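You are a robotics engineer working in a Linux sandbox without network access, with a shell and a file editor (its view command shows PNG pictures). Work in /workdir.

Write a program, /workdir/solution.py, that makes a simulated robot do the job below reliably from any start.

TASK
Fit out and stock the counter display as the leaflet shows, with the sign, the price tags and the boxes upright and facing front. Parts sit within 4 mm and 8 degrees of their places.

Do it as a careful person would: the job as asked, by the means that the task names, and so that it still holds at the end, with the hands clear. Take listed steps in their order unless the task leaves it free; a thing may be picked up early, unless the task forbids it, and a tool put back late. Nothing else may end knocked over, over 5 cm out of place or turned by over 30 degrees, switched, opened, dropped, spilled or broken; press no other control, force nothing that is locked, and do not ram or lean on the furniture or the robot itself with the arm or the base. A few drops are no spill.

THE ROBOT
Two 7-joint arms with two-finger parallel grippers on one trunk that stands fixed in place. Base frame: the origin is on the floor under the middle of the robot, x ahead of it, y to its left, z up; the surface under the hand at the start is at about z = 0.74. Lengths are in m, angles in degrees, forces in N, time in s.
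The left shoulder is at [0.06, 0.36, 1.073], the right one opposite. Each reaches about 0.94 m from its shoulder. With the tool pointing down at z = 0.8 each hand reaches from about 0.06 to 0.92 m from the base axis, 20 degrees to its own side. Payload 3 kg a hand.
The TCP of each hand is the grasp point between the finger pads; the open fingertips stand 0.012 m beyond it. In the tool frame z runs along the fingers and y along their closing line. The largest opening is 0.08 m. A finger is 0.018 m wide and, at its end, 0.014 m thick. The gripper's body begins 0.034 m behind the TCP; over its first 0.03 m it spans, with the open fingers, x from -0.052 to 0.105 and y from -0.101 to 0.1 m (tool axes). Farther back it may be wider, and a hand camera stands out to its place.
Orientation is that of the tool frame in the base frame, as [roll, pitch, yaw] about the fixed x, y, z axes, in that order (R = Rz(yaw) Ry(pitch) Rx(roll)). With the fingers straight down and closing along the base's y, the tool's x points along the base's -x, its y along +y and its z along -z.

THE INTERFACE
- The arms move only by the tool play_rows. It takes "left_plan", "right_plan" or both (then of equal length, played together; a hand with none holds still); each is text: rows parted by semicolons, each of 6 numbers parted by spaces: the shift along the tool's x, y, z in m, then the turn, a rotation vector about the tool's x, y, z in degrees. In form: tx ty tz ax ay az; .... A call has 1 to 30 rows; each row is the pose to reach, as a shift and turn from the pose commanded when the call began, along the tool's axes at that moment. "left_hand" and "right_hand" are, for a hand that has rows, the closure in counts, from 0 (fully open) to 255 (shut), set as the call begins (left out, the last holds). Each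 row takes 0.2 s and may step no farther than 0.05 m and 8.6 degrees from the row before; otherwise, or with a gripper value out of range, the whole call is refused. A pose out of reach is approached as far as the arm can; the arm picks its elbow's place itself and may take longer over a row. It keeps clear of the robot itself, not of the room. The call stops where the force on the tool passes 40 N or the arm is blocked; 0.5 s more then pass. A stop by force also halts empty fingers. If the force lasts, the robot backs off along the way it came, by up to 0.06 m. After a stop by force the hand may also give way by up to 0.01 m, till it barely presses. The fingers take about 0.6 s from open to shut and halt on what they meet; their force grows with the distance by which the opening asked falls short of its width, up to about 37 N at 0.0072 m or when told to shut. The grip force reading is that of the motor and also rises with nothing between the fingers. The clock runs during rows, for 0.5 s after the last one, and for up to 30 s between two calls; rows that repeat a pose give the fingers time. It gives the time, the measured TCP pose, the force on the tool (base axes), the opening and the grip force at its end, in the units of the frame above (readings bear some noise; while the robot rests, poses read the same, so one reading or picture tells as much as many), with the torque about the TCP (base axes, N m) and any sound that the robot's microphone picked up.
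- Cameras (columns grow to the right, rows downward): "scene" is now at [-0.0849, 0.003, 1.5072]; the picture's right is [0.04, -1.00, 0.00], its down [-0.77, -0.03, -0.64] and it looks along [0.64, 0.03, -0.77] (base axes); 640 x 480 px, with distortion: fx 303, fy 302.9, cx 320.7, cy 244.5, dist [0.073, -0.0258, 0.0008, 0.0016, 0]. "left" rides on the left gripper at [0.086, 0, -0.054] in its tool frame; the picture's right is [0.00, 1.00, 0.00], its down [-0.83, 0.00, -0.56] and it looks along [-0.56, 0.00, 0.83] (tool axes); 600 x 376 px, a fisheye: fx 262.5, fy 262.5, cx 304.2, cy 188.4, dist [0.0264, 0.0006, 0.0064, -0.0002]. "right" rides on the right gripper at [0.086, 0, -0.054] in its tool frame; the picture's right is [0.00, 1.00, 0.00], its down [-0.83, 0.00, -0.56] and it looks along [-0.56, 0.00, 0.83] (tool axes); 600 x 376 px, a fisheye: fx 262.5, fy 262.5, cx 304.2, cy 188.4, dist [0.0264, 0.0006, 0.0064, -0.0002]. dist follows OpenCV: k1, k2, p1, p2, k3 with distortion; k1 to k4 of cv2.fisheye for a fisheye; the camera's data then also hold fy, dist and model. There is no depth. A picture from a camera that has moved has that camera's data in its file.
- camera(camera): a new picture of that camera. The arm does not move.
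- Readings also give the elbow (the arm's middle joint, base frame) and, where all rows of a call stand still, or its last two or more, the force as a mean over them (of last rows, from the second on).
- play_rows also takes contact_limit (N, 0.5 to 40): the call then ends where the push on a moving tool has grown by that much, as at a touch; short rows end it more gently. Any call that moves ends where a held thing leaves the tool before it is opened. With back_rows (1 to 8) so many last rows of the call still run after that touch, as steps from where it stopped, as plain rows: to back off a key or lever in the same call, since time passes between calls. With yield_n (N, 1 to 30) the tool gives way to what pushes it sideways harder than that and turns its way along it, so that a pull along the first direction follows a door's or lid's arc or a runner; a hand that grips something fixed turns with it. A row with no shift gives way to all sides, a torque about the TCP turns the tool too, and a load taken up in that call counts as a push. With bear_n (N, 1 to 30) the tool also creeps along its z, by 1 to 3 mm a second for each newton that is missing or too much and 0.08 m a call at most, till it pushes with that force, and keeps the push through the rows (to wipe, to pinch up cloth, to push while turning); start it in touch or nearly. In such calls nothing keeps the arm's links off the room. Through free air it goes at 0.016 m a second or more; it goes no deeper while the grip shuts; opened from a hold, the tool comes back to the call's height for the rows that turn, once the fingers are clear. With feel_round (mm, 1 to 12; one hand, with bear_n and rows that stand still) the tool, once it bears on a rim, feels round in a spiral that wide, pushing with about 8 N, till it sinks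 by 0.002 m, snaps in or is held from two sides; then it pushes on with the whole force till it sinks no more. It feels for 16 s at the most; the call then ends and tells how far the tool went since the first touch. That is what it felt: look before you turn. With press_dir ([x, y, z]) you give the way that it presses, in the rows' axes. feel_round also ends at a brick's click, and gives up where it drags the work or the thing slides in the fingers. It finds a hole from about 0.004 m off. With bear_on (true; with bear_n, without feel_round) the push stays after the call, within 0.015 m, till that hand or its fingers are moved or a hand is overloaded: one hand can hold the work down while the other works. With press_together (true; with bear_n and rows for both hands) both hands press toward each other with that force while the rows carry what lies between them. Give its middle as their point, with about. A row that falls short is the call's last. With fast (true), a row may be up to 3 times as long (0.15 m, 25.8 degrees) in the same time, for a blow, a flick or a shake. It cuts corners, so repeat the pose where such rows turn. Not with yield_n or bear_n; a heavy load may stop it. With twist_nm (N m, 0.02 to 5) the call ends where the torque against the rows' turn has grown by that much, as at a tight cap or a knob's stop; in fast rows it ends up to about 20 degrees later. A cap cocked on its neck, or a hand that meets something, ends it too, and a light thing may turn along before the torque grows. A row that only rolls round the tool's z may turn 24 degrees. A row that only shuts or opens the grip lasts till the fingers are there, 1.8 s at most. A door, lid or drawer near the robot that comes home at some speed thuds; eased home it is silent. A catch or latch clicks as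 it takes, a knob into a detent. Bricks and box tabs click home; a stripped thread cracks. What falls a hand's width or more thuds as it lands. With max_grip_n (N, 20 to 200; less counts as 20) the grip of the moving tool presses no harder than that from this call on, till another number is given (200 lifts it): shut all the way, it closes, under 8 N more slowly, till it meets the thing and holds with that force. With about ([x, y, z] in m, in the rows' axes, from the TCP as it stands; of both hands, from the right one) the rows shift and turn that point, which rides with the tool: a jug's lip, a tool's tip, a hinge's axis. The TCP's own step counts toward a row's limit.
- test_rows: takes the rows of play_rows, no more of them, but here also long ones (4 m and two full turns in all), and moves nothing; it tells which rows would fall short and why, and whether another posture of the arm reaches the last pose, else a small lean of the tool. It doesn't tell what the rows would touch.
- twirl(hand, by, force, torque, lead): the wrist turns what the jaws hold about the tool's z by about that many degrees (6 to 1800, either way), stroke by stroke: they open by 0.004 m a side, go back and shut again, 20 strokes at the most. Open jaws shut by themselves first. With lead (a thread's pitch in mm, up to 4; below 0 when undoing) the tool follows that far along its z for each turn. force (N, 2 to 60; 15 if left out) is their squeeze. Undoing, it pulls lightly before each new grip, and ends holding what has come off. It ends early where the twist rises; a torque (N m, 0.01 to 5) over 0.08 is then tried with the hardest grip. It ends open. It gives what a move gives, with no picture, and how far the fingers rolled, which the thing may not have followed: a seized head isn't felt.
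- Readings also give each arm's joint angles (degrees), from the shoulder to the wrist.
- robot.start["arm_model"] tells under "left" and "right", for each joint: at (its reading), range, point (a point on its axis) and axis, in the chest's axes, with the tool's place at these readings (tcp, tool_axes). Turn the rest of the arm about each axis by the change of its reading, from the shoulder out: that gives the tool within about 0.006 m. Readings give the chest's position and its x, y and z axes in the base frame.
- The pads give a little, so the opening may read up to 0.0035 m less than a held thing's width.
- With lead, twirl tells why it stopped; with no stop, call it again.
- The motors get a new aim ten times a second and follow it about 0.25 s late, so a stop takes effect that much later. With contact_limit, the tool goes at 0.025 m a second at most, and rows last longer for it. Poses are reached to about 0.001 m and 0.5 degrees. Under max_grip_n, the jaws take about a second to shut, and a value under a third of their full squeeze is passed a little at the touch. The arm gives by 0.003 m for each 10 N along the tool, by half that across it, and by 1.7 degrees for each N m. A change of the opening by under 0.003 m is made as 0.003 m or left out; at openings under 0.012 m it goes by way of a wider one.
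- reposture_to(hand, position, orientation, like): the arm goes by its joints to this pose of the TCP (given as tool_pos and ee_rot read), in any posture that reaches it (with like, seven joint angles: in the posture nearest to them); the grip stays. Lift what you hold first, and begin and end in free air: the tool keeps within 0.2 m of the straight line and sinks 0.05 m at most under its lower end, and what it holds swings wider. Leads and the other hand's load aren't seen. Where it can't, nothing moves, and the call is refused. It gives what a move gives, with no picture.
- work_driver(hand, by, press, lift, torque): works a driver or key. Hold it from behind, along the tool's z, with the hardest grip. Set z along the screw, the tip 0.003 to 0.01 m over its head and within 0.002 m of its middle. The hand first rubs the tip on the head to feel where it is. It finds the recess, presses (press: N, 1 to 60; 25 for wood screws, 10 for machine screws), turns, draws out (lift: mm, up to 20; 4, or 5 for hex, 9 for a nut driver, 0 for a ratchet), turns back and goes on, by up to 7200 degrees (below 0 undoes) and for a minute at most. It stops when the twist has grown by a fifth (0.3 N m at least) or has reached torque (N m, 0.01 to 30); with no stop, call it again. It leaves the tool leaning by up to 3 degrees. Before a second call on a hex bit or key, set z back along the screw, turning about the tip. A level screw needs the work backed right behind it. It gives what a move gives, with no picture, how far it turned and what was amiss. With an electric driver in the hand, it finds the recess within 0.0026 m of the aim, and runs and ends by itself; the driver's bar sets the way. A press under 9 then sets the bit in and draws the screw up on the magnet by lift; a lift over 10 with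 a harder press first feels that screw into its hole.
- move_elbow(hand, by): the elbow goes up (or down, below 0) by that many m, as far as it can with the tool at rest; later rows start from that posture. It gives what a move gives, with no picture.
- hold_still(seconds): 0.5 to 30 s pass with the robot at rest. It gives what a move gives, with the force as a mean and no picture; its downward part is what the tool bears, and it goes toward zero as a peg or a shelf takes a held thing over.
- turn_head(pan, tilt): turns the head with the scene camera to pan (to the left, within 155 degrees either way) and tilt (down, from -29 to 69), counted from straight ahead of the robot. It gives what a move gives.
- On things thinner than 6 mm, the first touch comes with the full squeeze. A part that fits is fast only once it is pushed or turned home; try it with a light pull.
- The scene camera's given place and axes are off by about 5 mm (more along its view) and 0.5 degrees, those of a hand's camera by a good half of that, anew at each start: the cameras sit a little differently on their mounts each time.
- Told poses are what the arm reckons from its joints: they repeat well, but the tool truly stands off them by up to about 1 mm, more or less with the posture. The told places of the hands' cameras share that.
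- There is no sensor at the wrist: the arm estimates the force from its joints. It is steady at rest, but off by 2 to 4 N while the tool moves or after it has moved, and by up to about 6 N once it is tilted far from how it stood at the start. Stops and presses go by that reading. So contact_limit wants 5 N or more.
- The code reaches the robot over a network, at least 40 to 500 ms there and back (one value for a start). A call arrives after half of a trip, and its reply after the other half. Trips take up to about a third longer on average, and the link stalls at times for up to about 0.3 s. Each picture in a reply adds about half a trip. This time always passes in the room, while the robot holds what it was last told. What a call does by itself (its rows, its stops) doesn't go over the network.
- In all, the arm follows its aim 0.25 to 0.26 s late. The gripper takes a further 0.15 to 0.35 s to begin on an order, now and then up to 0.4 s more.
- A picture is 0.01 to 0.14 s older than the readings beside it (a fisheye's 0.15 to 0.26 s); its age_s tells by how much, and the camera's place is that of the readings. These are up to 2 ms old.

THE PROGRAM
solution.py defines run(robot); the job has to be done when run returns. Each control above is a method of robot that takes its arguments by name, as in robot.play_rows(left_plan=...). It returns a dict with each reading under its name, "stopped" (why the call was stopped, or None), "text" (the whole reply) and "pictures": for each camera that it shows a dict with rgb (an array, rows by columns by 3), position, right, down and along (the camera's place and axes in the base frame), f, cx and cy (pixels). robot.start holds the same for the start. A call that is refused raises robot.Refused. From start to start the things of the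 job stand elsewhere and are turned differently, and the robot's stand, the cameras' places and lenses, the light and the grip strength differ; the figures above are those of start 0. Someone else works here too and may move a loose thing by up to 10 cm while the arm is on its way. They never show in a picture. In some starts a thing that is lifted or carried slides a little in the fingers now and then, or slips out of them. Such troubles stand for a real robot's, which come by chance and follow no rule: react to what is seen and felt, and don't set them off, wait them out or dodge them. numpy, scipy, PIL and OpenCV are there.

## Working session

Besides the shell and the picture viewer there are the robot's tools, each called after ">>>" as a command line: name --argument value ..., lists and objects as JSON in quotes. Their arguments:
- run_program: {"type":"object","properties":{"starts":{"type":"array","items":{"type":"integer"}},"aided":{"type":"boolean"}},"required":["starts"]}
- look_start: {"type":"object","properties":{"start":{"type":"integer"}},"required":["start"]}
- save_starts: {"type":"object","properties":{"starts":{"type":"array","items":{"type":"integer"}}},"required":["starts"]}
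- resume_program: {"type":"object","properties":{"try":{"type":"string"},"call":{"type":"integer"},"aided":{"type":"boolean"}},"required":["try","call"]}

Start 0 reads:
t: 0.0
left_tool_pos: [0.4896, 0.1605, 1.0113]
left_ee_rot: [-180.0, 0.0, -179.9]
left_ft_force: [0.0, 0.0, 0.0]
left_torque: [0.0, 0.0, 0.0]
left_opening: 0.08
left_grasp_force: 0.1
left_joint angles: [19.5, -8.3, 5.4, 137.5, 1.0, 50.7, 24.3]
left_elbow: [0.091, 0.3409, 1.398]
right_tool_pos: [0.5671, -0.2278, 1.1087]
right_ee_rot: [180.0, 0.0, -180.0]
right_ft_force: [0.0, 0.0, 0.0]
right_torque: [0.0, 0.0, 0.0]
right_opening: 0.08
right_grasp_force: 0.1
right_joint angles: [8.5, -5.6, 5.9, 119.4, 0.6, 66.2, 14.2]
right_elbow: [0.109, -0.344, 1.3952]
chest position: [0.0001, -0.0002, 1.073]
chest axes: [[1.0, 0.0004, 0.0], [-0.0004, 1.0, 0.0], [0.0, 0.0, 1.0]]
head pan, tilt: [2.2, 50.1]
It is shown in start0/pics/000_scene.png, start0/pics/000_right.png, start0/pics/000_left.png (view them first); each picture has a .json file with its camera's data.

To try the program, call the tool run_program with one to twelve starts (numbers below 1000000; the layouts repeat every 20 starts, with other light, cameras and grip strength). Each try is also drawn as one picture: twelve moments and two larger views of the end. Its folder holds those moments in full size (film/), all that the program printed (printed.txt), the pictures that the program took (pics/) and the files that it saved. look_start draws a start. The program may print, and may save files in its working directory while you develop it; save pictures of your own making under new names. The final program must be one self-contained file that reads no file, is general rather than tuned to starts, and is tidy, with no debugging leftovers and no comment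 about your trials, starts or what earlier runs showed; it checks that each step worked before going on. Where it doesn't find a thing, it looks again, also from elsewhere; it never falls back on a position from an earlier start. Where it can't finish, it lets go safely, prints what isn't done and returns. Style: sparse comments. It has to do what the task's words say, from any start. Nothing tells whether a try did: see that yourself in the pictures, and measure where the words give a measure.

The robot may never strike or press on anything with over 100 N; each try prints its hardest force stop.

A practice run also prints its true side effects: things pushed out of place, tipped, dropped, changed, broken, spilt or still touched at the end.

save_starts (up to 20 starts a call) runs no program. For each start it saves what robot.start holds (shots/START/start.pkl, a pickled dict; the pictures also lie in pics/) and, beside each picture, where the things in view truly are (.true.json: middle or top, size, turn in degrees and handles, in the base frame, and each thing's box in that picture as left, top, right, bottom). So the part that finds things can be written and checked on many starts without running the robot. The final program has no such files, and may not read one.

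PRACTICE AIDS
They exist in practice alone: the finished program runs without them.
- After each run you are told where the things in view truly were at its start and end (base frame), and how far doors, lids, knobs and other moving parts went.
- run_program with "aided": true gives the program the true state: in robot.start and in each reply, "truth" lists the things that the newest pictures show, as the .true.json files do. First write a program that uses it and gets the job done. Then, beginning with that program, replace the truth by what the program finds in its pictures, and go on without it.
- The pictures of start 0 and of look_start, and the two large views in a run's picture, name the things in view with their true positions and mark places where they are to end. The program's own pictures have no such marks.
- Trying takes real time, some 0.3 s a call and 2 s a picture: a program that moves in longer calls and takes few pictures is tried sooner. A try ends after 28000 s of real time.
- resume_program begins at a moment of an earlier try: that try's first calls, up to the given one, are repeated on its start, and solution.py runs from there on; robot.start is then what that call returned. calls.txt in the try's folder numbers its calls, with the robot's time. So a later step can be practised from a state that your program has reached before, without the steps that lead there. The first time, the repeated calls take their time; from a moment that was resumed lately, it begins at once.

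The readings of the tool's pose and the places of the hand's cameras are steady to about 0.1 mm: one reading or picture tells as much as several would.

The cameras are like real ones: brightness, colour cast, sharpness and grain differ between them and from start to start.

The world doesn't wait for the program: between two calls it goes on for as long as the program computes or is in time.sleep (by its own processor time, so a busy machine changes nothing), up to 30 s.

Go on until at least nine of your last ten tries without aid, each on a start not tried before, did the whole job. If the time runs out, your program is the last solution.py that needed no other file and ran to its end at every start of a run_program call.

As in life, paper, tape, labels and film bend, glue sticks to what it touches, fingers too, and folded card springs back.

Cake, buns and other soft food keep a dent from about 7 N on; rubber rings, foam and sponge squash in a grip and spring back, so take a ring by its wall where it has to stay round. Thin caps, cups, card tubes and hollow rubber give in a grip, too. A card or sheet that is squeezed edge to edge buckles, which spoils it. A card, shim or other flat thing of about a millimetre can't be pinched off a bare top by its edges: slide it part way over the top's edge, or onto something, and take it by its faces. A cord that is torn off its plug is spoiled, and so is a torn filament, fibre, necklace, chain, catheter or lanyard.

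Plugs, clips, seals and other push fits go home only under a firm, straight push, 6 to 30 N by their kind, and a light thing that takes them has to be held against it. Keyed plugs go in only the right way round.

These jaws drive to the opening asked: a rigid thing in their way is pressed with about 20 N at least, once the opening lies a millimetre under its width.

```bash
cd /workdir; ls -laR . | head -50; cat start0/pics/*.json; nproc; free -g; python3 -c "import cv2, numpy, scipy; print(cv2.__version__, numpy.__version__, scipy.__version__)"
```

```text
.:
total 16
drwxr-xr-x  4 agent agent 4096 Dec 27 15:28 .
drwxr-xr-x 22 root  root  4096 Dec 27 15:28 ..
drwxr-xr-x  2 agent agent 4096 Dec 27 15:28 pics
drwxr-xr-x  3 agent agent 4096 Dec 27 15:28 start0

./pics:
total 8
drwxr-xr-x 2 agent agent 4096 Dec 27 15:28 .
drwxr-xr-x 4 agent agent 4096 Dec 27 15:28 ..

./start0:
total 12
drwxr-xr-x 3 agent agent 4096 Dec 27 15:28 .
drwxr-xr-x 4 agent agent 4096 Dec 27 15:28 ..
drwxr-xr-x 2 agent agent 4096 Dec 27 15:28 pics

./start0/pics:
total 1156
drwxr-xr-x 2 agent agent   4096 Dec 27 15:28 .
drwxr-xr-x 3 agent agent   4096 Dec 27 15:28 ..
-rw-r--r-- 1 agent agent    272 Jan  1  1970 000_left.json
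-rw-r--r-- 1 agent agent 321104 Jan  1  1970 000_left.png
-rw-r--r-- 1 agent agent    272 Jan  1  1970 000_right.json
-rw-r--r-- 1 agent agent 345211 Jan  1  1970 000_right.png
-rw-r--r-- 1 agent agent    275 Jan  1  1970 000_scene.json
-rw-r--r-- 1 agent agent 488981 Jan  1  1970 000_scene.png
{"position": [0.4037, 0.1609, 1.0661], "right": [-0.0049, 1.0, -0.0001], "down": [0.8264, 0.0042, 0.5631], "along": [0.5631, 0.0027, -0.8264], "f": 262.5, "cx": 304.2, "cy": 188.4, "fy": 262.5, "dist": [0.0264, 0.0006, 0.0064, -0.0002], "model": "fisheye", "age_s": 0.186}{"position": [0.4798, -0.2275, 1.1622], "right": [-0.0023, 1.0, -0.0002], "down": [0.8264, 0.0019, 0.5632], "along": [0.5632, 0.0011, -0.8264], "f": 262.5, "cx": 304.2, "cy": 188.4, "fy": 262.5, "dist": [0.0264, 0.0006, 0.0064, -0.0002], "model": "fisheye", "age_s": 0.17}{"position": [-0.0849, 0.003, 1.5072], "right": [0.0396, -0.9992, 0.0], "down": [-0.7668, -0.0304, -0.6412], "along": [0.6406, 0.0254, -0.7674], "f": 303.0, "cx": 320.7, "cy": 244.5, "fy": 302.9, "dist": [0.073, -0.0258, 0.0008, 0.0016, 0], "model": "radial", "age_s": 0.027}2
               total        used        free      shared  buff/cache   available
Mem:               3           0           3           0           0           3
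Swap:              0           0           0
4.12.0 2.3.5 1.16.1
```

View /workdir/start0/pics/000_scene.png

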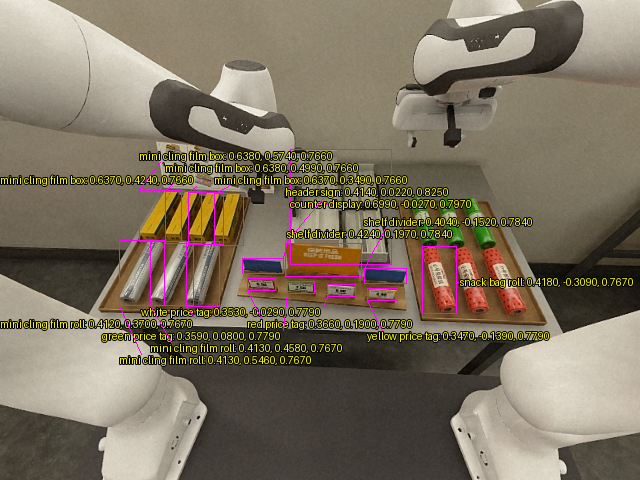

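View /workdir/start0/pics/000_right.png

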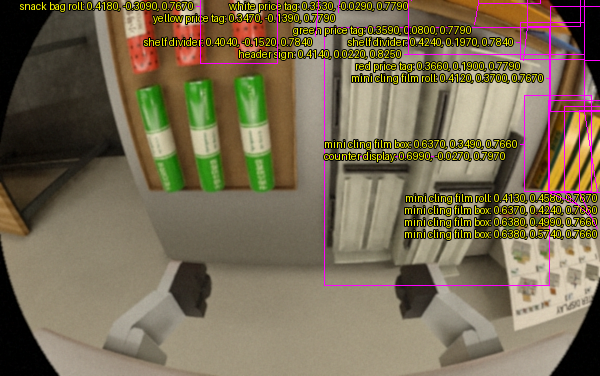

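View /workdir/start0/pics/000_left.png

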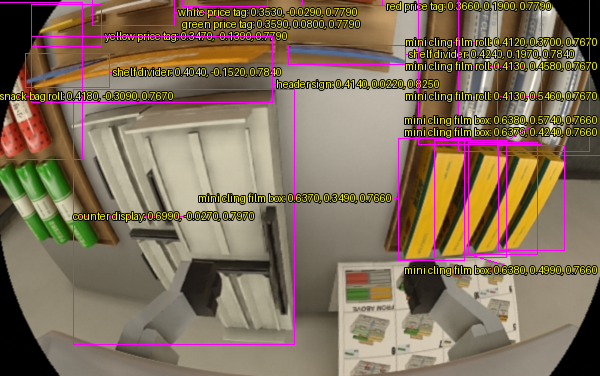

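>>> save_starts --starts '[0,1,2,3,4,5,6,7,8,9,10,11,12,13,14,15,16,17,18,19]'

```text
shots/0: start.pkl, pics/000_scene.true.json, pics/000_right.true.json, pics/000_left.true.json
shots/1: start.pkl, pics/000_scene.true.json, pics/000_right.true.json, pics/000_left.true.json
shots/2: start.pkl, pics/000_scene.true.json, pics/000_right.true.json, pics/000_left.true.json
shots/3: start.pkl, pics/000_scene.true.json, pics/000_right.true.json, pics/000_left.true.json
shots/4: start.pkl, pics/000_scene.true.json, pics/000_right.true.json, pics/000_left.true.json
shots/5: start.pkl, pics/000_scene.true.json, pics/000_right.true.json, pics/000_left.true.json
shots/6: start.pkl, pics/000_scene.true.json, pics/000_right.true.json, pics/000_left.true.json
shots/7: start.pkl, pics/000_scene.true.json, pics/000_right.true.json, pics/000_left.true.json
shots/8: start.pkl, pics/000_scene.true.json, pics/000_right.true.json, pics/000_left.true.json
shots/9: start.pkl, pics/000_scene.true.json, pics/000_right.true.json, pics/000_left.true.json
shots/10: start.pkl, pics/000_scene.true.json, pics/000_right.true.json, pics/000_left.true.json
shots/11: start.pkl, pics/000_scene.true.json, pics/000_right.true.json, pics/000_left.true.json
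shots/12: start.pkl, pics/000_scene.true.json, pics/000_right.true.json, pics/000_left.true.json
shots/13: start.pkl, pics/000_scene.true.json, pics/000_right.true.json, pics/000_left.true.json
shots/14: start.pkl, pics/000_scene.true.json, pics/000_right.true.json, pics/000_left.true.json
shots/15: start.pkl, pics/000_scene.true.json, pics/000_right.true.json, pics/000_left.true.json
shots/16: start.pkl, pics/000_scene.true.json, pics/000_right.true.json, pics/000_left.true.json
shots/17: start.pkl, pics/000_scene.true.json, pics/000_right.true.json, pics/000_left.true.json
shots/18: start.pkl, pics/000_scene.true.json, pics/000_right.true.json, pics/000_left.true.json
shots/19: start.pkl, pics/000_scene.true.json, pics/000_right.true.json, pics/000_left.true.json
```

```bash
cd /workdir; ls -R shots/0; cat shots/0/pics/000_scene.true.json; echo; python3 -c "
import pickle
s=pickle.load(open('shots/0/start.pkl','rb'))
for k,v in s.items():
    if k=='pictures':
        for c,p in v.items(): print(c,{a:(b if a!='rgb' else b.shape) for a,b in p.items()})
    else: print(k,':',v)
"
```

```text
shots/0:
pics
start.pkl

shots/0/pics:
000_left.json
000_left.png
000_left.true.json
000_right.json
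000_right.png
000_right.true.json
000_scene.json
000_scene.png
000_scene.true.json
{"time_s": 0.0, "things": [{"name": "counter display", "centre": [0.699, -0.027, 0.797], "size": [0.444, 0.307, 0.115], "yaw": 1.0, "tilt": 0, "foot_top_z": [0.74, 0.855], "box": [290, 149, 391, 264]}, {"name": "white price tag", "centre": [0.353, -0.029, 0.779], "size": [0.072, 0.003, 0.058], "yaw": -93.0, "tilt": 0, "foot_top_z": [0.75, 0.808], "box": [327, 284, 355, 296]}, {"name": "red price tag", "centre": [0.366, 0.19, 0.779], "size": [0.072, 0.003, 0.058], "yaw": -93.0, "tilt": 0, "foot_top_z": [0.75, 0.808], "box": [247, 278, 275, 290]}, {"name": "yellow price tag", "centre": [0.347, -0.139, 0.779], "size": [0.072, 0.003, 0.058], "yaw": -93.0, "tilt": 0, "foot_top_z": [0.75, 0.808], "box": [367, 288, 397, 300]}, {"name": "green price tag", "centre": [0.359, 0.08, 0.779], "size": [0.072, 0.003, 0.058], "yaw": -93.0, "tilt": 0, "foot_top_z": [0.75, 0.808], "box": [287, 281, 314, 293]}, {"name": "shelf divider", "centre": [0.424, 0.197, 0.784], "size": [0.11, 0.004, 0.068], "yaw": -93.0, "tilt": 0, "foot_top_z": [0.75, 0.818], "box": [242, 258, 283, 273]}, {"name": "shelf divider", "centre": [0.404, -0.152, 0.784], "size": [0.11, 0.004, 0.068], "yaw": -93.0, "tilt": 0, "foot_top_z": [0.75, 0.818], "box": [364, 268, 406, 283]}, {"name": "header sign", "centre": [0.414, 0.022, 0.825], "size": [0.2, 0.003, 0.15], "yaw": -93.0, "tilt": 0, "foot_top_z": [0.75, 0.9], "box": [285, 243, 361, 276]}, {"name": "mini cling film roll", "centre": [0.412, 0.37, 0.767], "size": [0.2, 0.046, 0.046], "yaw": 2.0, "tilt": 75, "foot_top_z": [0.739, 0.795], "box": [186, 241, 219, 306]}, {"name": "mini cling film roll", "centre": [0.413, 0.458, 0.767], "size": [0.2, 0.046, 0.046], "yaw": -2.0, "tilt": 45, "foot_top_z":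 [0.734, 0.799], "box": [150, 241, 193, 305]}, {"name": "mini cling film roll", "centre": [0.413, 0.546, 0.767], "size": [0.2, 0.046, 0.046], "yaw": 1.0, "tilt": 90, "foot_top_z": [0.744, 0.79], "box": [119, 240, 164, 305]}, {"name": "mini cling film box", "centre": [0.637, 0.349, 0.766], "size": [0.2, 0.045, 0.045], "yaw": 1.0, "tilt": 0, "foot_top_z": [0.744, 0.789], "box": [214, 193, 243, 245]}, {"name": "mini cling film box", "centre": [0.637, 0.424, 0.766], "size": [0.2, 0.045, 0.045], "yaw": -1.0, "tilt": 0, "foot_top_z": [0.744, 0.789], "box": [188, 192, 223, 244]}, {"name": "mini cling film box", "centre": [0.638, 0.499, 0.766], "size": [0.2, 0.045, 0.045], "yaw": 0.0, "tilt": 0, "foot_top_z": [0.744, 0.789], "box": [165, 191, 201, 243]}, {"name": "mini cling film box", "centre": [0.638, 0.574, 0.766], "size": [0.2, 0.045, 0.045], "yaw": -2.0, "tilt": 0, "foot_top_z": [0.744, 0.789], "box": [139, 190, 181, 241]}, {"name": "snack bag roll", "centre": [0.418, -0.309, 0.767], "size": [0.2, 0.046, 0.046], "yaw": -177.0, "tilt": 75, "foot_top_z": [0.739, 0.795], "box": [422, 246, 456, 313]}]}
stopped : None
text : t: 0.0
left_tool_pos: [0.4896, 0.1605, 1.0113]
left_ee_rot: [-180.0, 0.0, -179.9]
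left_ft_force: [0.0, 0.0, 0.0]
left_torque: [0.0, 0.0, 0.0]
left_opening: 0.08
left_grasp_force: 0.1
left_joint angles: [19.5, -8.3, 5.4, 137.5, 1.0, 50.7, 24.3]
left_elbow: [0.091, 0.3409, 1.398]
right_tool_pos: [0.5671, -0.2278, 1.1087]
right_ee_rot: [180.0, 0.0, -180.0]
right_ft_force: [0.0, 0.0, 0.0]
right_torque: [0.0, 0.0, 0.0]
right_opening: 0.08
right_grasp_force: 0.1
right_joint angles: [8.5, -5.6, 5.9, 119.4, 0.6, 66.2, 14.2]
right_elbow: [0.109, -0.344, 1.3952]
chest position: [0.0001, -0.0002, 1.073]
chest axes: [[1.0, 0.0004, 0.0], [-0.0004, 1.0, 0.0], [0.0, 0.0, 1.0]]
head pan, tilt: [2.2, 50.1]
t : 0.0
left_tool_pos : [0.4896, 0.1605, 1.0113]
left_ee_rot : [-180.0, 0.0, -179.9]
left_ft_force : [0.0, 0.0, 0.0]
left_torque : [0.0, 0.0, 0.0]
left_opening : 0.08
left_grasp_force : 0.1
left_joint angles : [19.5, -8.3, 5.4, 137.5, 1.0, 50.7, 24.3]
left_elbow : [0.091, 0.3409, 1.398]
right_tool_pos : [0.5671, -0.2278, 1.1087]
right_ee_rot : [180.0, 0.0, -180.0]
right_ft_force : [0.0, 0.0, 0.0]
right_torque : [0.0, 0.0, 0.0]
right_opening : 0.08
right_grasp_force : 0.1
right_joint angles : [8.5, -5.6, 5.9, 119.4, 0.6, 66.2, 14.2]
right_elbow : [0.109, -0.344, 1.3952]
chest position : [0.0001, -0.0002, 1.073]
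chest axes : [[1.0, 0.0004, 0.0], [-0.0004, 1.0, 0.0], [0.0, 0.0, 1.0]]
head pan, tilt : [2.2, 50.1]
scene {'position': array([-0.0849,  0.003 ,  1.5072]), 'right': array([ 0.0396, -0.9992,  0.    ]), 'down': array([-0.7668, -0.0304, -0.6412]), 'along': array([ 0.6406,  0.0254, -0.7674]), 'f': 303.0, 'cx': 320.7, 'cy': 244.5, 'fy': 302.9, 'dist': array([ 0.073 , -0.0258,  0.0008,  0.0016,  0.    ]), 'model': 'radial', 'age_s': 0.027, 'rgb': (480, 640, 3)}
right {'position': array([ 0.4798, -0.2275,  1.1622]), 'right': array([-2.3e-03,  1.0e+00, -2.0e-04]), 'down': array([0.8264, 0.0019, 0.5632]), 'along': array([ 0.5632,  0.0011, -0.8264]), 'f': 262.5, 'cx': 304.2, 'cy': 188.4, 'fy': 262.5, 'dist': array([ 0.0264,  0.0006,  0.0064, -0.0002]), 'model': 'fisheye', 'age_s': 0.17, 'rgb': (376, 600, 3)}
left {'position': array([0.4037, 0.1609, 1.0661]), 'right': array([-4.9e-03,  1.0e+00, -1.0e-04]), 'down': array([0.8264, 0.0042, 0.5631]), 'along': array([ 0.5631,  0.0027, -0.8264]), 'f': 262.5, 'cx': 304.2, 'cy': 188.4, 'fy': 262.5, 'dist': array([ 0.0264,  0.0006,  0.0064, -0.0002]), 'model': 'fisheye', 'age_s': 0.186, 'rgb': (376, 600, 3)}
arm_model : {'left': {'at': [19.48, -8.27, 5.38, 137.51, 1.01, 50.74, 24.27], 'range': [[-164.0, 164.0], [-99.0, 99.0], [-164.0, 164.0], [6.0, 174.0], [-164.0, 164.0], [-33.0, 179.0], [-209.0, 119.0]], 'point': [[0.06, 0.36, 0.0], [0.06, 0.36, 0.0], [0.0171, 0.3752, 0.3127], [0.0912, 0.3408, 0.3245], [0.4095, 0.1963, 0.1454], [0.4095, 0.1963, 0.1454], [0.4897, 0.1603, 0.0383]], 'axis': [[0.0, 0.0, -1.0], [0.3335, 0.9428, 0.0], [0.1356, -0.048, -0.9896], [0.4194, 0.9077, 0.0135], [-0.7063, 0.317, 0.6329], [0.4093, 0.9124, -0.0002], [0.0001, 0.0001, 1.0]], 'slides': [False, False, False, False, False, False, False], 'tcp': [0.4897, 0.1603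, -0.0617], 'tool_axes': [[-1.0, -0.0019, 0.0001], [-0.0019, 1.0, -0.0001], [-0.0001, -0.0001, -1.0]]}, 'right': {'at': [8.48, -5.59, 5.92, 119.41, 0.62, 66.17, 14.15], 'range': [[-164.0, 164.0], [-99.0, 99.0], [-164.0, 164.0], [6.0, 174.0], [-164.0, 164.0], [-33.0, 179.0], [-209.0, 119.0]], 'point': [[0.06, -0.36, 0.0], [0.06, -0.36, 0.0], [0.0296, -0.3645, 0.3145], [0.1091, -0.3441, 0.3225], [0.4818, -0.2495, 0.2426], [0.4818, -0.2495, 0.2426], [0.5671, -0.228, 0.1356]], 'axis': [[0.0, 0.0, 1.0], [-0.1474, 0.9891, 0.0], [-0.0963, -0.0144, 0.9952], [-0.2481, 0.9687, -0.01], [0.887, 0.223, -0.4044], [-0.2439, 0.9698, -0.0002], [-0.0004, -0.0003, -1.0]], 'slides': [False, False, False, False, False, False, False], 'tcp': [0.5671, -0.228, 0.0356], 'tool_axes': [[-1.0, 0.0006, 0.0004], [0.0006, 1.0, -0.0003], [-0.0004, -0.0003, -1.0]]}}
```

>>> look_start --start 1

```text
t: 0.0
left_tool_pos: [0.5365, 0.2227, 1.0445]
left_ee_rot: [180.0, 0.0, -179.9]
left_ft_force: [0.0, 0.0, 0.0]
left_torque: [0.0, 0.0, 0.0]
left_opening: 0.0799
left_grasp_force: 0.1
left_joint angles: [10.9, -7.0, 5.0, 130.9, 0.8, 56.2, 15.5]
left_elbow: [0.1009, 0.3451, 1.397]
right_tool_pos: [0.569, -0.1904, 1.0773]
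right_ee_rot: [180.0, 0.0, 180.0]
right_ft_force: [0.0, 0.0, 0.0]
right_torque: [0.0, 0.0, 0.0]
right_opening: 0.0799
right_grasp_force: 0.1
right_joint angles: [12.3, -2.2, 6.0, 120.2, 0.2, 61.9, 18.2]
right_elbow: [0.1268, -0.3371, 1.3919]
chest position: [-0.0, 0.0, 1.073]
chest axes: [[1.0, 0.0004, 0.0], [-0.0004, 1.0, 0.0], [0.0, 0.0, 1.0]]
head pan, tilt: [2.5, 49.9]
pictures: runs/002_start1/pics/000_scene.png, runs/002_start1/pics/000_right.png, runs/002_start1/pics/000_left.png
```

```bash
cd /workdir; mkdir -p dev tmp; cat > dev/mont.py <<'E'
import sys,cv2,numpy as np
def mont(files,cols,out,scale=1.0,crop=None):
    ims=[]
    for f in files:
        im=cv2.imread(f)
        if crop: im=im[crop[1]:crop[3],crop[0]:crop[2]]
        im=cv2.resize(im,None,fx=scale,fy=scale,interpolation=cv2.INTER_CUBIC if scale>=1 else cv2.INTER_AREA)
        ims.append(im)
    h=max(i.shape[0] for i in ims);w=max(i.shape[1] for i in ims)
    rows=(len(ims)+cols-1)//cols
    M=np.zeros((rows*h,cols*w,3),np.uint8)
    for k,i in enumerate(ims):
        M[k//cols*h:k//cols*h+i.shape[0],k%cols*w:k%cols*w+i.shape[1]]=i
    cv2.imwrite(out,M)
if __name__=='__main__':
    mont(sys.argv[4:],int(sys.argv[1]),sys.argv[3],float(sys.argv[2]))
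E
python3 -c "
import sys; sys.path.insert(0,'dev')
from mont import *
mont(['shots/%d/pics/000_scene.png'%i for i in range(12)],3,'tmp/m.png',1.2,(60,100,600,360))
mont(['shots/0/pics/000_scene.png'],1,'tmp/a.png',3,(80,120,570,350))
"
```

```text
(no output)
```

View /workdir/tmp/m.png

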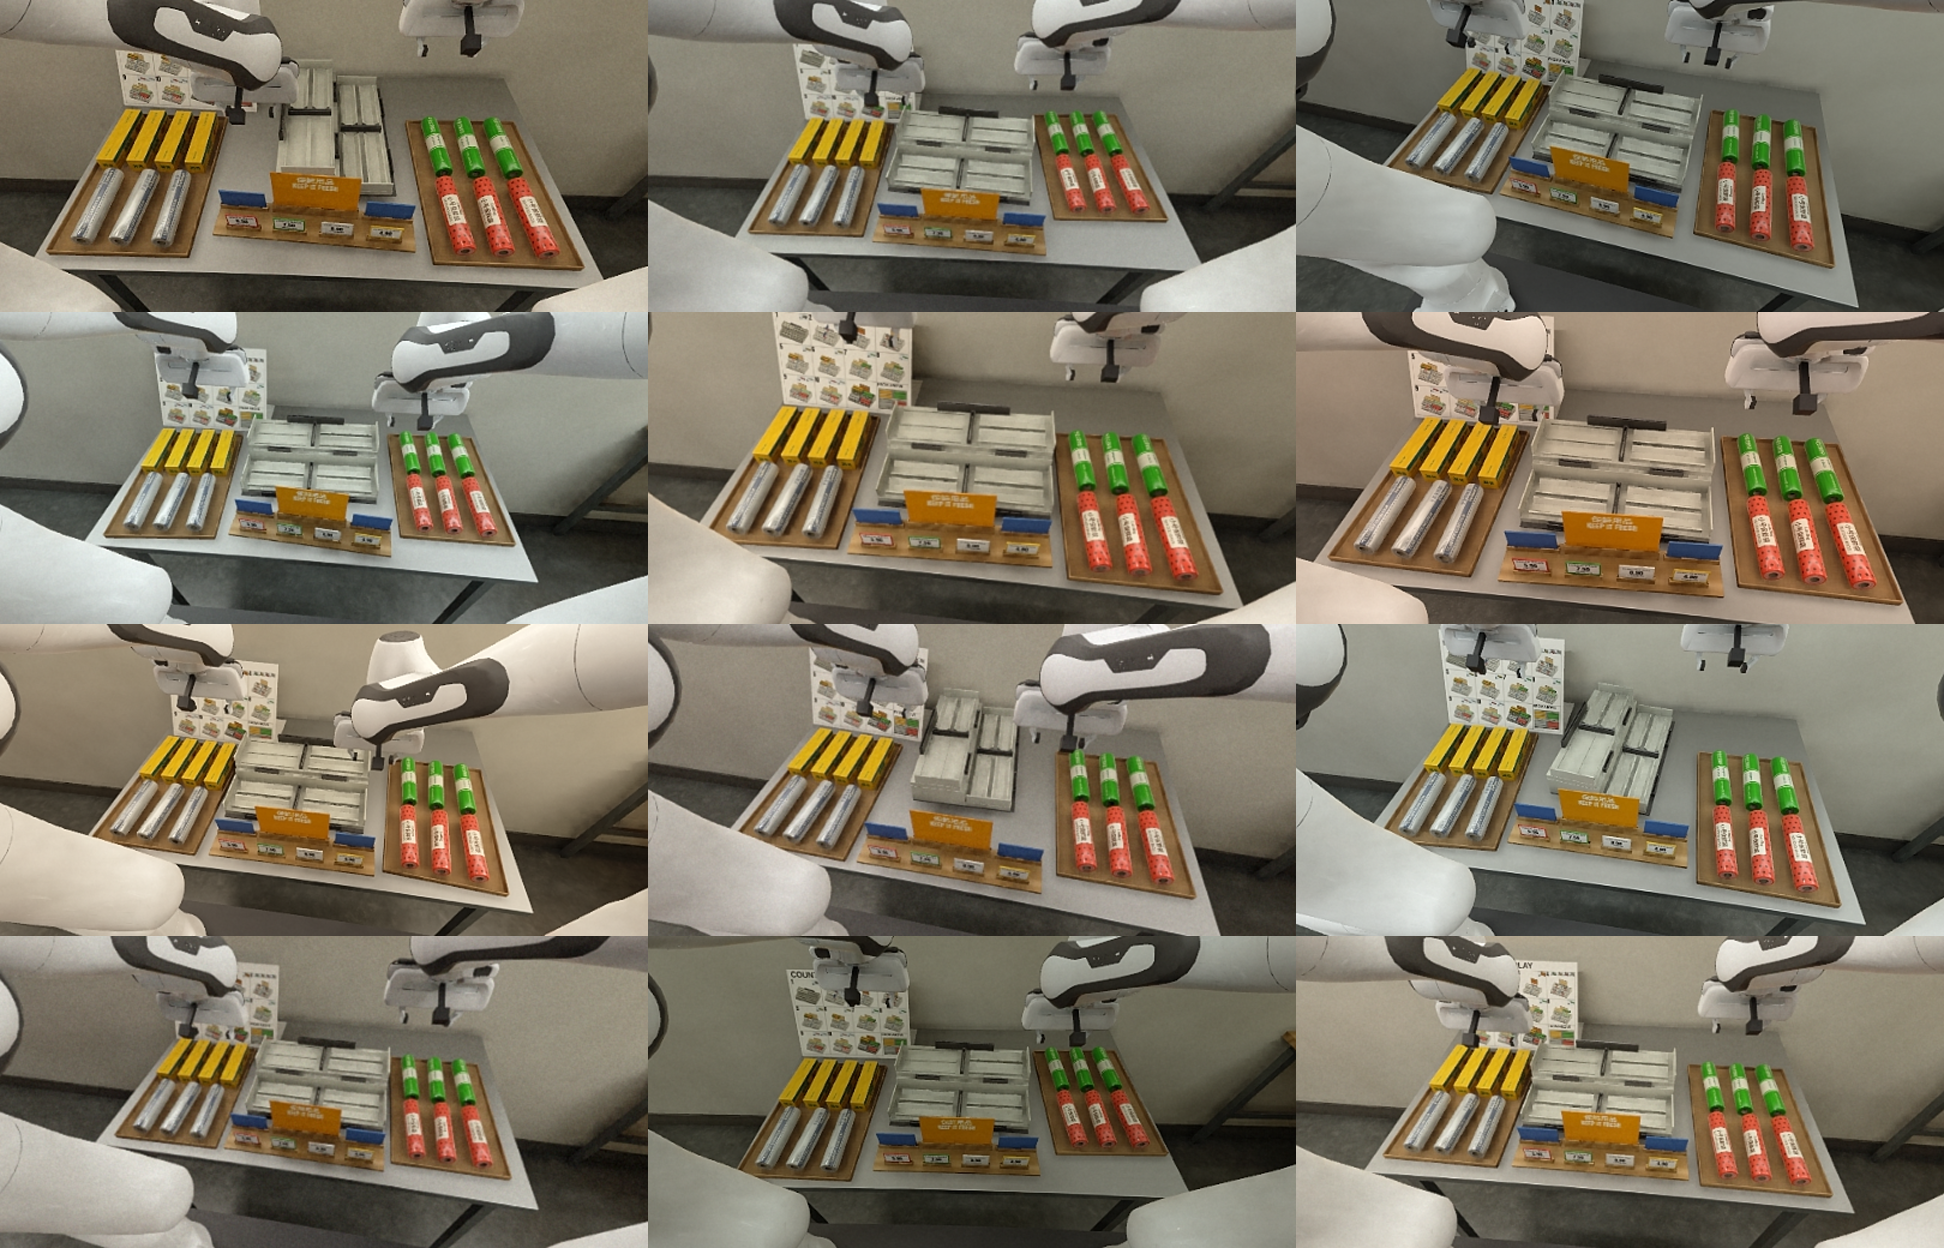

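View /workdir/tmp/a.png

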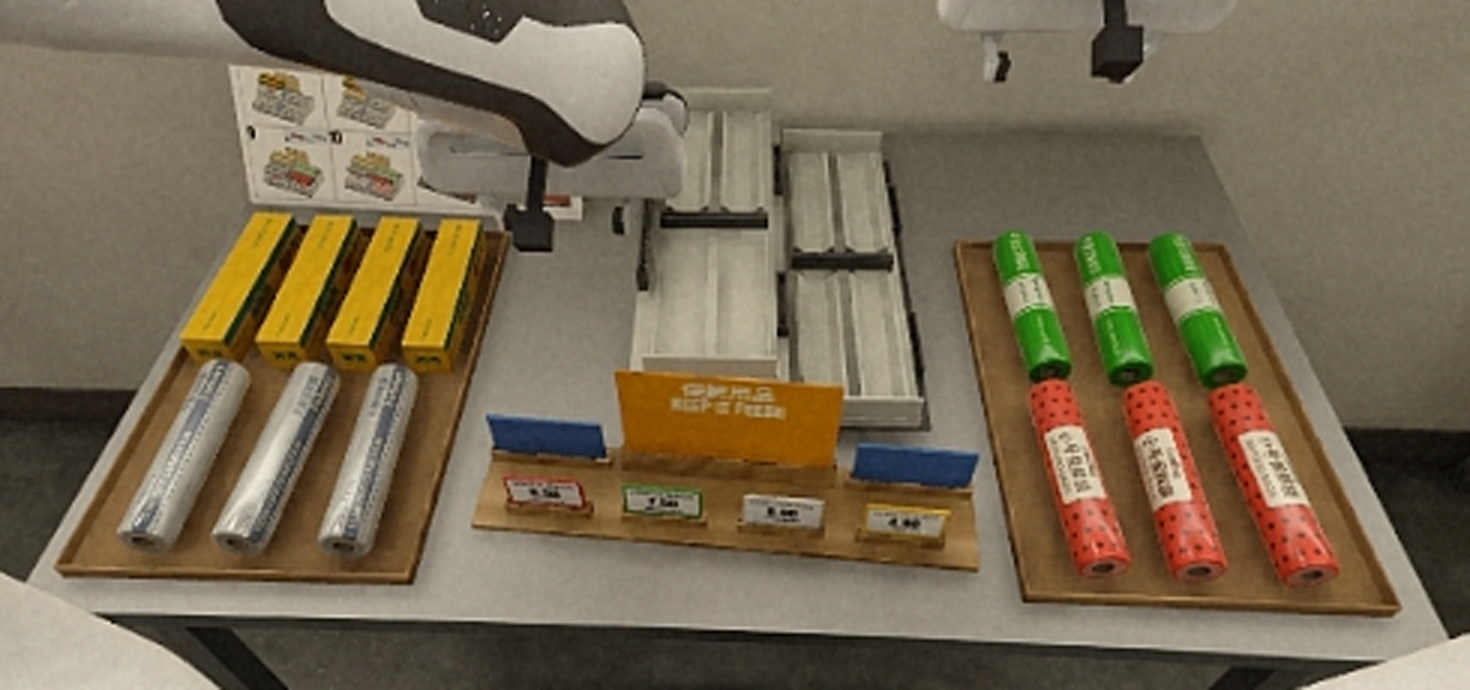

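```bash
cd /workdir; python3 -c "
import sys; sys.path.insert(0,'dev')
from mont import *
mont(['shots/%d/pics/000_scene.png'%i for i in range(12,20)],3,'tmp/m.png',1.2,(60,100,600,360))
import json
for i in range(20):
    T={}
    for c in ['scene','left','right']:
        for t in json.load(open('shots/%d/pics/000_%s.true.json'%(i,c)))['things']:
            T[(t['name'],tuple(t['centre']))]=t
    print('---',i, len(T))
    names={}
    for k,t in T.items(): names.setdefault(k[0],[]).append(t)
    for n,ts in names.items():
        if i<2 or n in('counter display','header sign') or n not in ('white price tag','red price tag','yellow price tag','green price tag','shelf divider','mini cling film roll','mini cling film box','snack bag roll'):
            print('  ',n,[(t['centre'],t['yaw']) for t in ts], ts[0]['size'], [k for k in ts[0] if k not in ('name','centre','size','yaw','tilt','foot_top_z','box')])
"
```

```text
--- 0 16
   counter display [([0.699, -0.027, 0.797], 1.0)] [0.444, 0.307, 0.115] []
   white price tag [([0.353, -0.029, 0.779], -93.0)] [0.072, 0.003, 0.058] []
   red price tag [([0.366, 0.19, 0.779], -93.0)] [0.072, 0.003, 0.058] []
   yellow price tag [([0.347, -0.139, 0.779], -93.0)] [0.072, 0.003, 0.058] []
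   green price tag [([0.359, 0.08, 0.779], -93.0)] [0.072, 0.003, 0.058] []
   shelf divider [([0.424, 0.197, 0.784], -93.0), ([0.404, -0.152, 0.784], -93.0)] [0.11, 0.004, 0.068] []
   header sign [([0.414, 0.022, 0.825], -93.0)] [0.2, 0.003, 0.15] []
   mini cling film roll [([0.412, 0.37, 0.767], 2.0), ([0.413, 0.458, 0.767], -2.0), ([0.413, 0.546, 0.767], 1.0)] [0.2, 0.046, 0.046] []
   mini cling film box [([0.637, 0.349, 0.766], 1.0), ([0.637, 0.424, 0.766], -1.0), ([0.638, 0.499, 0.766], 0.0), ([0.638, 0.574, 0.766], -2.0)] [0.2, 0.045, 0.045] []
   snack bag roll [([0.418, -0.309, 0.767], -177.0)] [0.2, 0.046, 0.046] []
--- 1 16
   counter display [([0.605, 0.03, 0.797], -95.0)] [0.444, 0.307, 0.115] []
   white price tag [([0.304, -0.023, 0.779], -92.0)] [0.072, 0.003, 0.058] []
   red price tag [([0.313, 0.196, 0.779], -92.0)] [0.072, 0.003, 0.058] []
   yellow price tag [([0.3, -0.133, 0.779], -92.0)] [0.072, 0.003, 0.058] []
   green price tag [([0.309, 0.087, 0.779], -92.0)] [0.072, 0.003, 0.058] []
   shelf divider [([0.371, 0.204, 0.784], -92.0), ([0.357, -0.146, 0.784], -92.0)] [0.11, 0.004, 0.068] []
   header sign [([0.364, 0.029, 0.825], -92.0)] [0.2, 0.003, 0.15] []
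   mini cling film roll [([0.432, 0.364, 0.767], 2.0), ([0.432, 0.452, 0.767], -2.0), ([0.432, 0.54, 0.767], 1.0)] [0.2, 0.046, 0.046] []
   mini cling film box [([0.657, 0.343, 0.766], 1.0), ([0.657, 0.418, 0.766], -1.0), ([0.657, 0.493, 0.766], 0.0), ([0.657, 0.568, 0.766], -2.0)] [0.2, 0.045, 0.045] []
   snack bag roll [([0.513, -0.305, 0.767], -176.0)] [0.2, 0.046, 0.046] []
--- 2 16
   counter display [([0.611, 0.172, 0.797], -91.0)] [0.444, 0.307, 0.115] []
   header sign [([0.394, 0.193, 0.825], -91.0)] [0.2, 0.003, 0.15] []
--- 3 16
   counter display [([0.675, 0.076, 0.797], -90.0)] [0.444, 0.307, 0.115] []
   header sign [([0.432, 0.056, 0.825], -94.0)] [0.2, 0.003, 0.15] []
--- 4 16
   counter display [([0.58, 0.059, 0.797], -90.0)] [0.444, 0.307, 0.115] []
   header sign [([0.37, 0.079, 0.825], -88.0)] [0.2, 0.003, 0.15] []
--- 5 16
   counter display [([0.578, 0.053, 0.797], -91.0)] [0.444, 0.307, 0.115] []
   header sign [([0.372, 0.053, 0.825], -88.0)] [0.2, 0.003, 0.15] []
--- 6 16
   counter display [([0.584, 0.145, 0.797], -90.0)] [0.444, 0.307, 0.115] []
   header sign [([0.372, 0.128, 0.825], -90.0)] [0.2, 0.003, 0.15] []
--- 7 16
   counter display [([0.741, 0.135, 0.797], 2.0)] [0.444, 0.307, 0.115] []
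   header sign [([0.362, 0.126, 0.825], -89.0)] [0.2, 0.003, 0.15] []
--- 8 16
   counter display [([0.723, 0.112, 0.797], -8.0)] [0.444, 0.307, 0.115] []
   header sign [([0.414, 0.123, 0.825], -91.0)] [0.2, 0.003, 0.15] []
--- 9 16
   counter display [([0.631, 0.111, 0.797], -90.0)] [0.444, 0.307, 0.115] []
   header sign [([0.425, 0.124, 0.825], -90.0)] [0.2, 0.003, 0.15] []
--- 10 16
   counter display [([0.613, 0.019, 0.797], -93.0)] [0.444, 0.307, 0.115] []
   header sign [([0.386, 0.026, 0.825], -90.0)] [0.2, 0.003, 0.15] []
--- 11 16
   counter display [([0.632, 0.096, 0.797], -91.0)] [0.444, 0.307, 0.115] []
   header sign [([0.431, 0.075, 0.825], -90.0)] [0.2, 0.003, 0.15] []
--- 12 16
   counter display [([0.65, 0.175, 0.797], -87.0)] [0.444, 0.307, 0.115] []
   header sign [([0.416, 0.131, 0.825], -90.0)] [0.2, 0.003, 0.15] []
--- 13 16
   counter display [([0.599, 0.038, 0.797], -87.0)] [0.444, 0.307, 0.115] []
   header sign [([0.356, 0.032, 0.825], -90.0)] [0.2, 0.003, 0.15] []
--- 14 16
   counter display [([0.69, 0.01, 0.797], -91.0)] [0.444, 0.307, 0.115] []
   header sign [([0.489, 0.027, 0.825], -90.0)] [0.2, 0.003, 0.15] []
--- 15 16
   counter display [([0.587, 0.098, 0.797], -91.0)] [0.444, 0.307, 0.115] []
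   header sign [([0.373, 0.121, 0.825], -90.0)] [0.2, 0.003, 0.15] []
--- 16 16
   counter display [([0.635, 0.084, 0.797], -92.0)] [0.444, 0.307, 0.115] []
   header sign [([0.41, 0.076, 0.825], -88.0)] [0.2, 0.003, 0.15] []
--- 17 16
   counter display [([0.59, 0.028, 0.797], -93.0)] [0.444, 0.307, 0.115] []
   header sign [([0.369, 0.025, 0.825], -90.0)] [0.2, 0.003, 0.15] []
--- 18 16
   counter display [([0.591, 0.157, 0.797], -93.0)] [0.444, 0.307, 0.115] []
   header sign [([0.381, 0.175, 0.825], -90.0)] [0.2, 0.003, 0.15] []
--- 19 16
   counter display [([0.706, 0.05, 0.797], -91.0)] [0.444, 0.307, 0.115] []
   header sign [([0.485, 0.037, 0.825], -83.0)] [0.2, 0.003, 0.15] []
```

View /workdir/tmp/m.png

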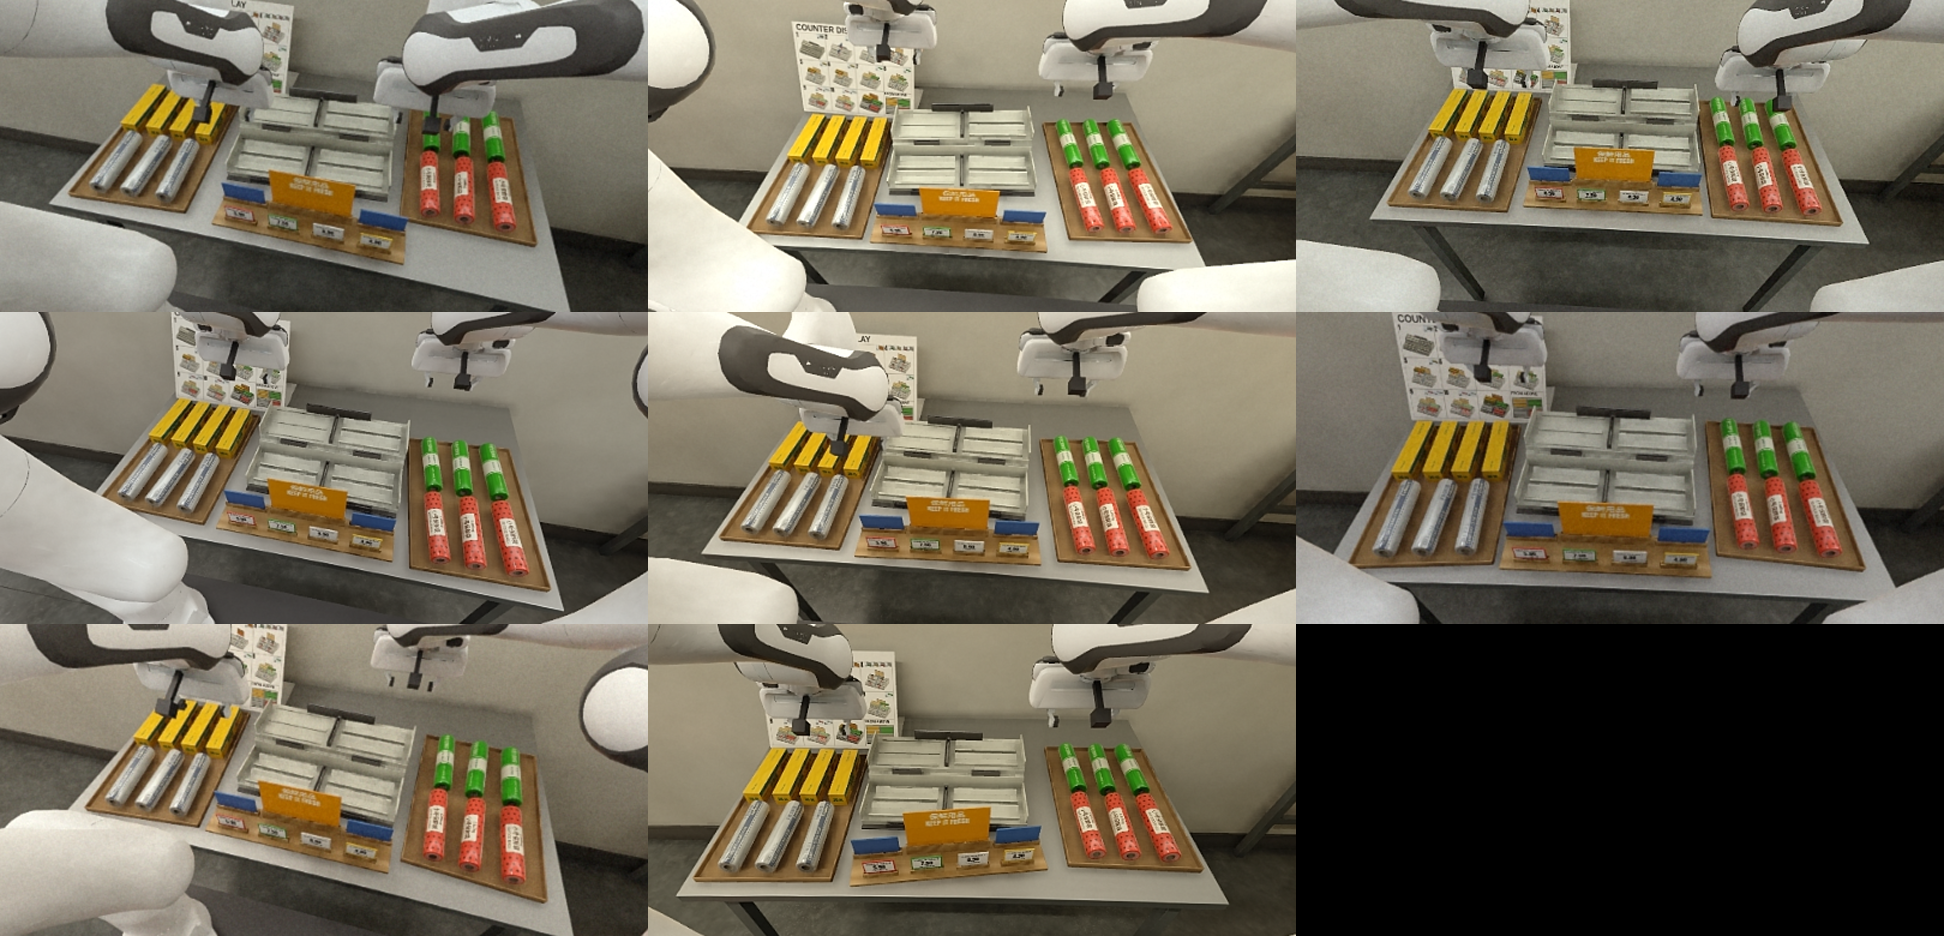

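View /workdir/runs/002_start1/pics/000_scene.png

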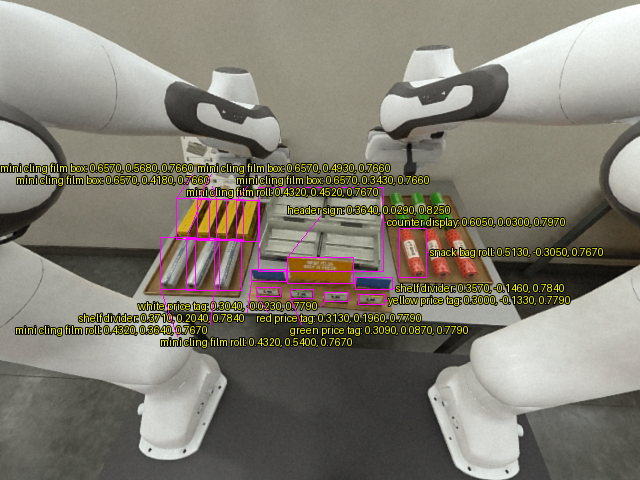

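```bash
cd /workdir; cat > dev/base.py <<'E'
import numpy as np, cv2, pickle
from scipy.spatial.transform import Rotation as Rot

def rpy(r): return Rot.from_euler('xyz', r, degrees=True).as_matrix()
def rotz(a): return Rot.from_euler('z', a, degrees=True).as_matrix()
def roty(a): return Rot.from_euler('y', a, degrees=True).as_matrix()
def rotx(a): return Rot.from_euler('x', a, degrees=True).as_matrix()
DOWN = np.diag([-1., 1., -1.])

class Cam:
    def __init__(s, p):
        s.p = p; s.rgb = p.get('rgb'); s.o = np.array(p['position'], float)
        R = np.array([p['right'], p['down'], p['along']], float).T
        u, _, v = np.linalg.svd(R); s.R = u @ v
        s.K = np.array([[p['f'], 0, p['cx']], [0, p.get('fy', p['f']), p['cy']], [0, 0, 1.]])
        s.d = np.array(p['dist'], float); s.fish = p['model'] == 'fisheye'
    def project(s, P):
        P = np.asarray(P, float); q = (P.reshape(-1, 3) - s.o) @ s.R
        if s.fish:
            r = np.hypot(q[:, 0], q[:, 1]) + 1e-12; t = np.arctan2(r, q[:, 2]); t2 = t * t
            td = t * (1 + t2 * (s.d[0] + t2 * (s.d[1] + t2 * (s.d[2] + t2 * s.d[3]))))
            xy = q[:, :2] * (td / r)[:, None]
        else:
            z = np.maximum(q[:, 2], 1e-3); x, y = q[:, 0] / z, q[:, 1] / z; r2 = np.minimum(x * x + y * y, 2.5)
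            k = 1 + r2 * (s.d[0] + r2 * (s.d[1] + r2 * s.d[4]))
            xy = np.c_[x * k + 2 * s.d[2] * x * y + s.d[3] * (r2 + 2 * x * x), y * k + s.d[2] * (r2 + 2 * y * y) + 2 * s.d[3] * x * y]
        return (xy * [s.K[0, 0], s.K[1, 1]] + s.K[:2, 2]).reshape(P.shape[:-1] + (2,))
    def rays(s, uv):
        uv = np.asarray(uv, float).reshape(-1, 2)
        if s.fish:
            xy = (uv - s.K[:2, 2]) / [s.K[0, 0], s.K[1, 1]]; td = np.hypot(*xy.T) + 1e-12; t = td.copy()
            for _ in range(12):
                t2 = t * t; t = td / (1 + t2 * (s.d[0] + t2 * (s.d[1] + t2 * (s.d[2] + t2 * s.d[3]))))
            q = np.c_[xy * (np.sin(t) / td)[:, None], np.cos(t)]
        else:
            xy = cv2.undistortPoints(uv.reshape(-1, 1, 2), s.K, s.d).reshape(-1, 2)
            q = np.c_[xy, np.ones(len(xy))]; q /= np.linalg.norm(q, axis=1)[:, None]
        return q @ s.R.T
    def on_z(s, uv, z):
        d = s.rays(uv); return s.o + d * ((z - s.o[2]) / d[:, 2])[:, None]
    def warp(s, o, ex, ey, w, h, res, interp=cv2.INTER_CUBIC):
        i, j = np.meshgrid(np.arange(int(w / res)), np.arange(int(h / res)))
        P = np.array(o) + i[..., None] * res * np.array(ex) + j[..., None] * res * np.array(ey)
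        uv = s.project(P).astype(np.float32)
        return cv2.remap(s.rgb, uv[..., 0], uv[..., 1], interp)

class Bot:
    def __init__(s, robot):
        s.r = robot; s.last = robot.start; s.log = []
    def pose(s, h):
        return np.array(s.last[h + '_tool_pos'], float), rpy(s.last[h + '_ee_rot'])
    def rows(s, h, way, step=0.04, turn=7.0):
        p0, R0 = s.pose(h); p, R = p0, R0; out = []
        for q, Q in way:
            q = np.array(q, float); w = Rot.from_matrix(R.T @ Q).as_rotvec()
            n = max(1, int(np.ceil(max(np.linalg.norm(q - p) / step, np.degrees(np.linalg.norm(w)) / turn))))
            for k in range(1, n + 1):
                pk = p + (q - p) * k / n; Rk = R @ Rot.from_rotvec(w * k / n).as_matrix()
                out.append(np.r_[R0.T @ (pk - p0), Rot.from_matrix(R0.T @ Rk).as_rotvec(degrees=True)])
            p, R = q, Q
        return out
    def go(s, h, way, grip=None, step=0.04, turn=7.0, **kw):
        rows = s.rows(h, way, step, turn)
        assert len(rows) <= 30, len(rows)
        kw[h + '_plan'] = '; '.join(' '.join('%.5f' % v for v in r) for r in rows)
        if grip is not None: kw[h + '_hand'] = int(grip)
        s.last = s.r.play_rows(**kw)
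        p, R = s.pose(h)
        print(h, 'to', np.round(way[-1][0], 4), 'err mm', np.round((p - way[-1][0]) * 1000, 1), 'deg', np.round(Rot.from_matrix(R.T @ way[-1][1]).as_rotvec(degrees=True), 1), s.last['stopped'], s.last[h + '_ft_force'], s.last[h + '_joint angles'], s.last[h+'_opening'], 't', s.last['t'])
        return s.last
    def shot(s, c, name=None):
        r = s.r.camera(camera=c); p = r['pictures'][c]
        if name: pickle.dump(dict(p, state={k: v for k, v in s.last.items() if k != 'pictures'}, truth=r.get('truth')), open(name + '.pkl', 'wb'))
        return Cam(p)
CAM_P = np.array([0.086, 0, -0.054]); CAM_A = np.array([-0.563, 0, 0.8264])
def view(target, dist, yaw, pitch_down):
    """Tool pose whose camera looks at target; yaw = heading of view; pitch_down = degrees below the horizontal."""
    R = rotz(yaw) @ roty(pitch_down - 55.73) @ DOWN
    c = np.array(target) - dist * (R @ CAM_A)
    return c - R @ CAM_P, R
E
python3 -c "
import sys; sys.path.insert(0,'dev')
from base import *
for n,uvs in [(4,[(169,180),(280,185)]),(13,[(189,195),(281,195)])]:
    s=pickle.load(open('shots/%d/start.pkl'%n,'rb'))
    c=Cam(s['pictures']['scene'])
    print(c.on_z(uvs,0.75))
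    cv2.imwrite('tmp/s%d.png'%n,cv2.resize(c.rgb[80:240,140:340,::-1],None,fx=5,fy=5,interpolation=cv2.INTER_CUBIC))
R=view([0,0,0],1,0,20)[1]; print(R@CAM_A)
"

```

```text
[[0.7745524  0.70813095 0.75      ]
 [0.79937824 0.27221177 0.75      ]]
[[0.79668952 0.63556487 0.75      ]
 [0.8191726  0.22500849 0.75      ]]
[ 0.93962072  0.         -0.34208019]
```

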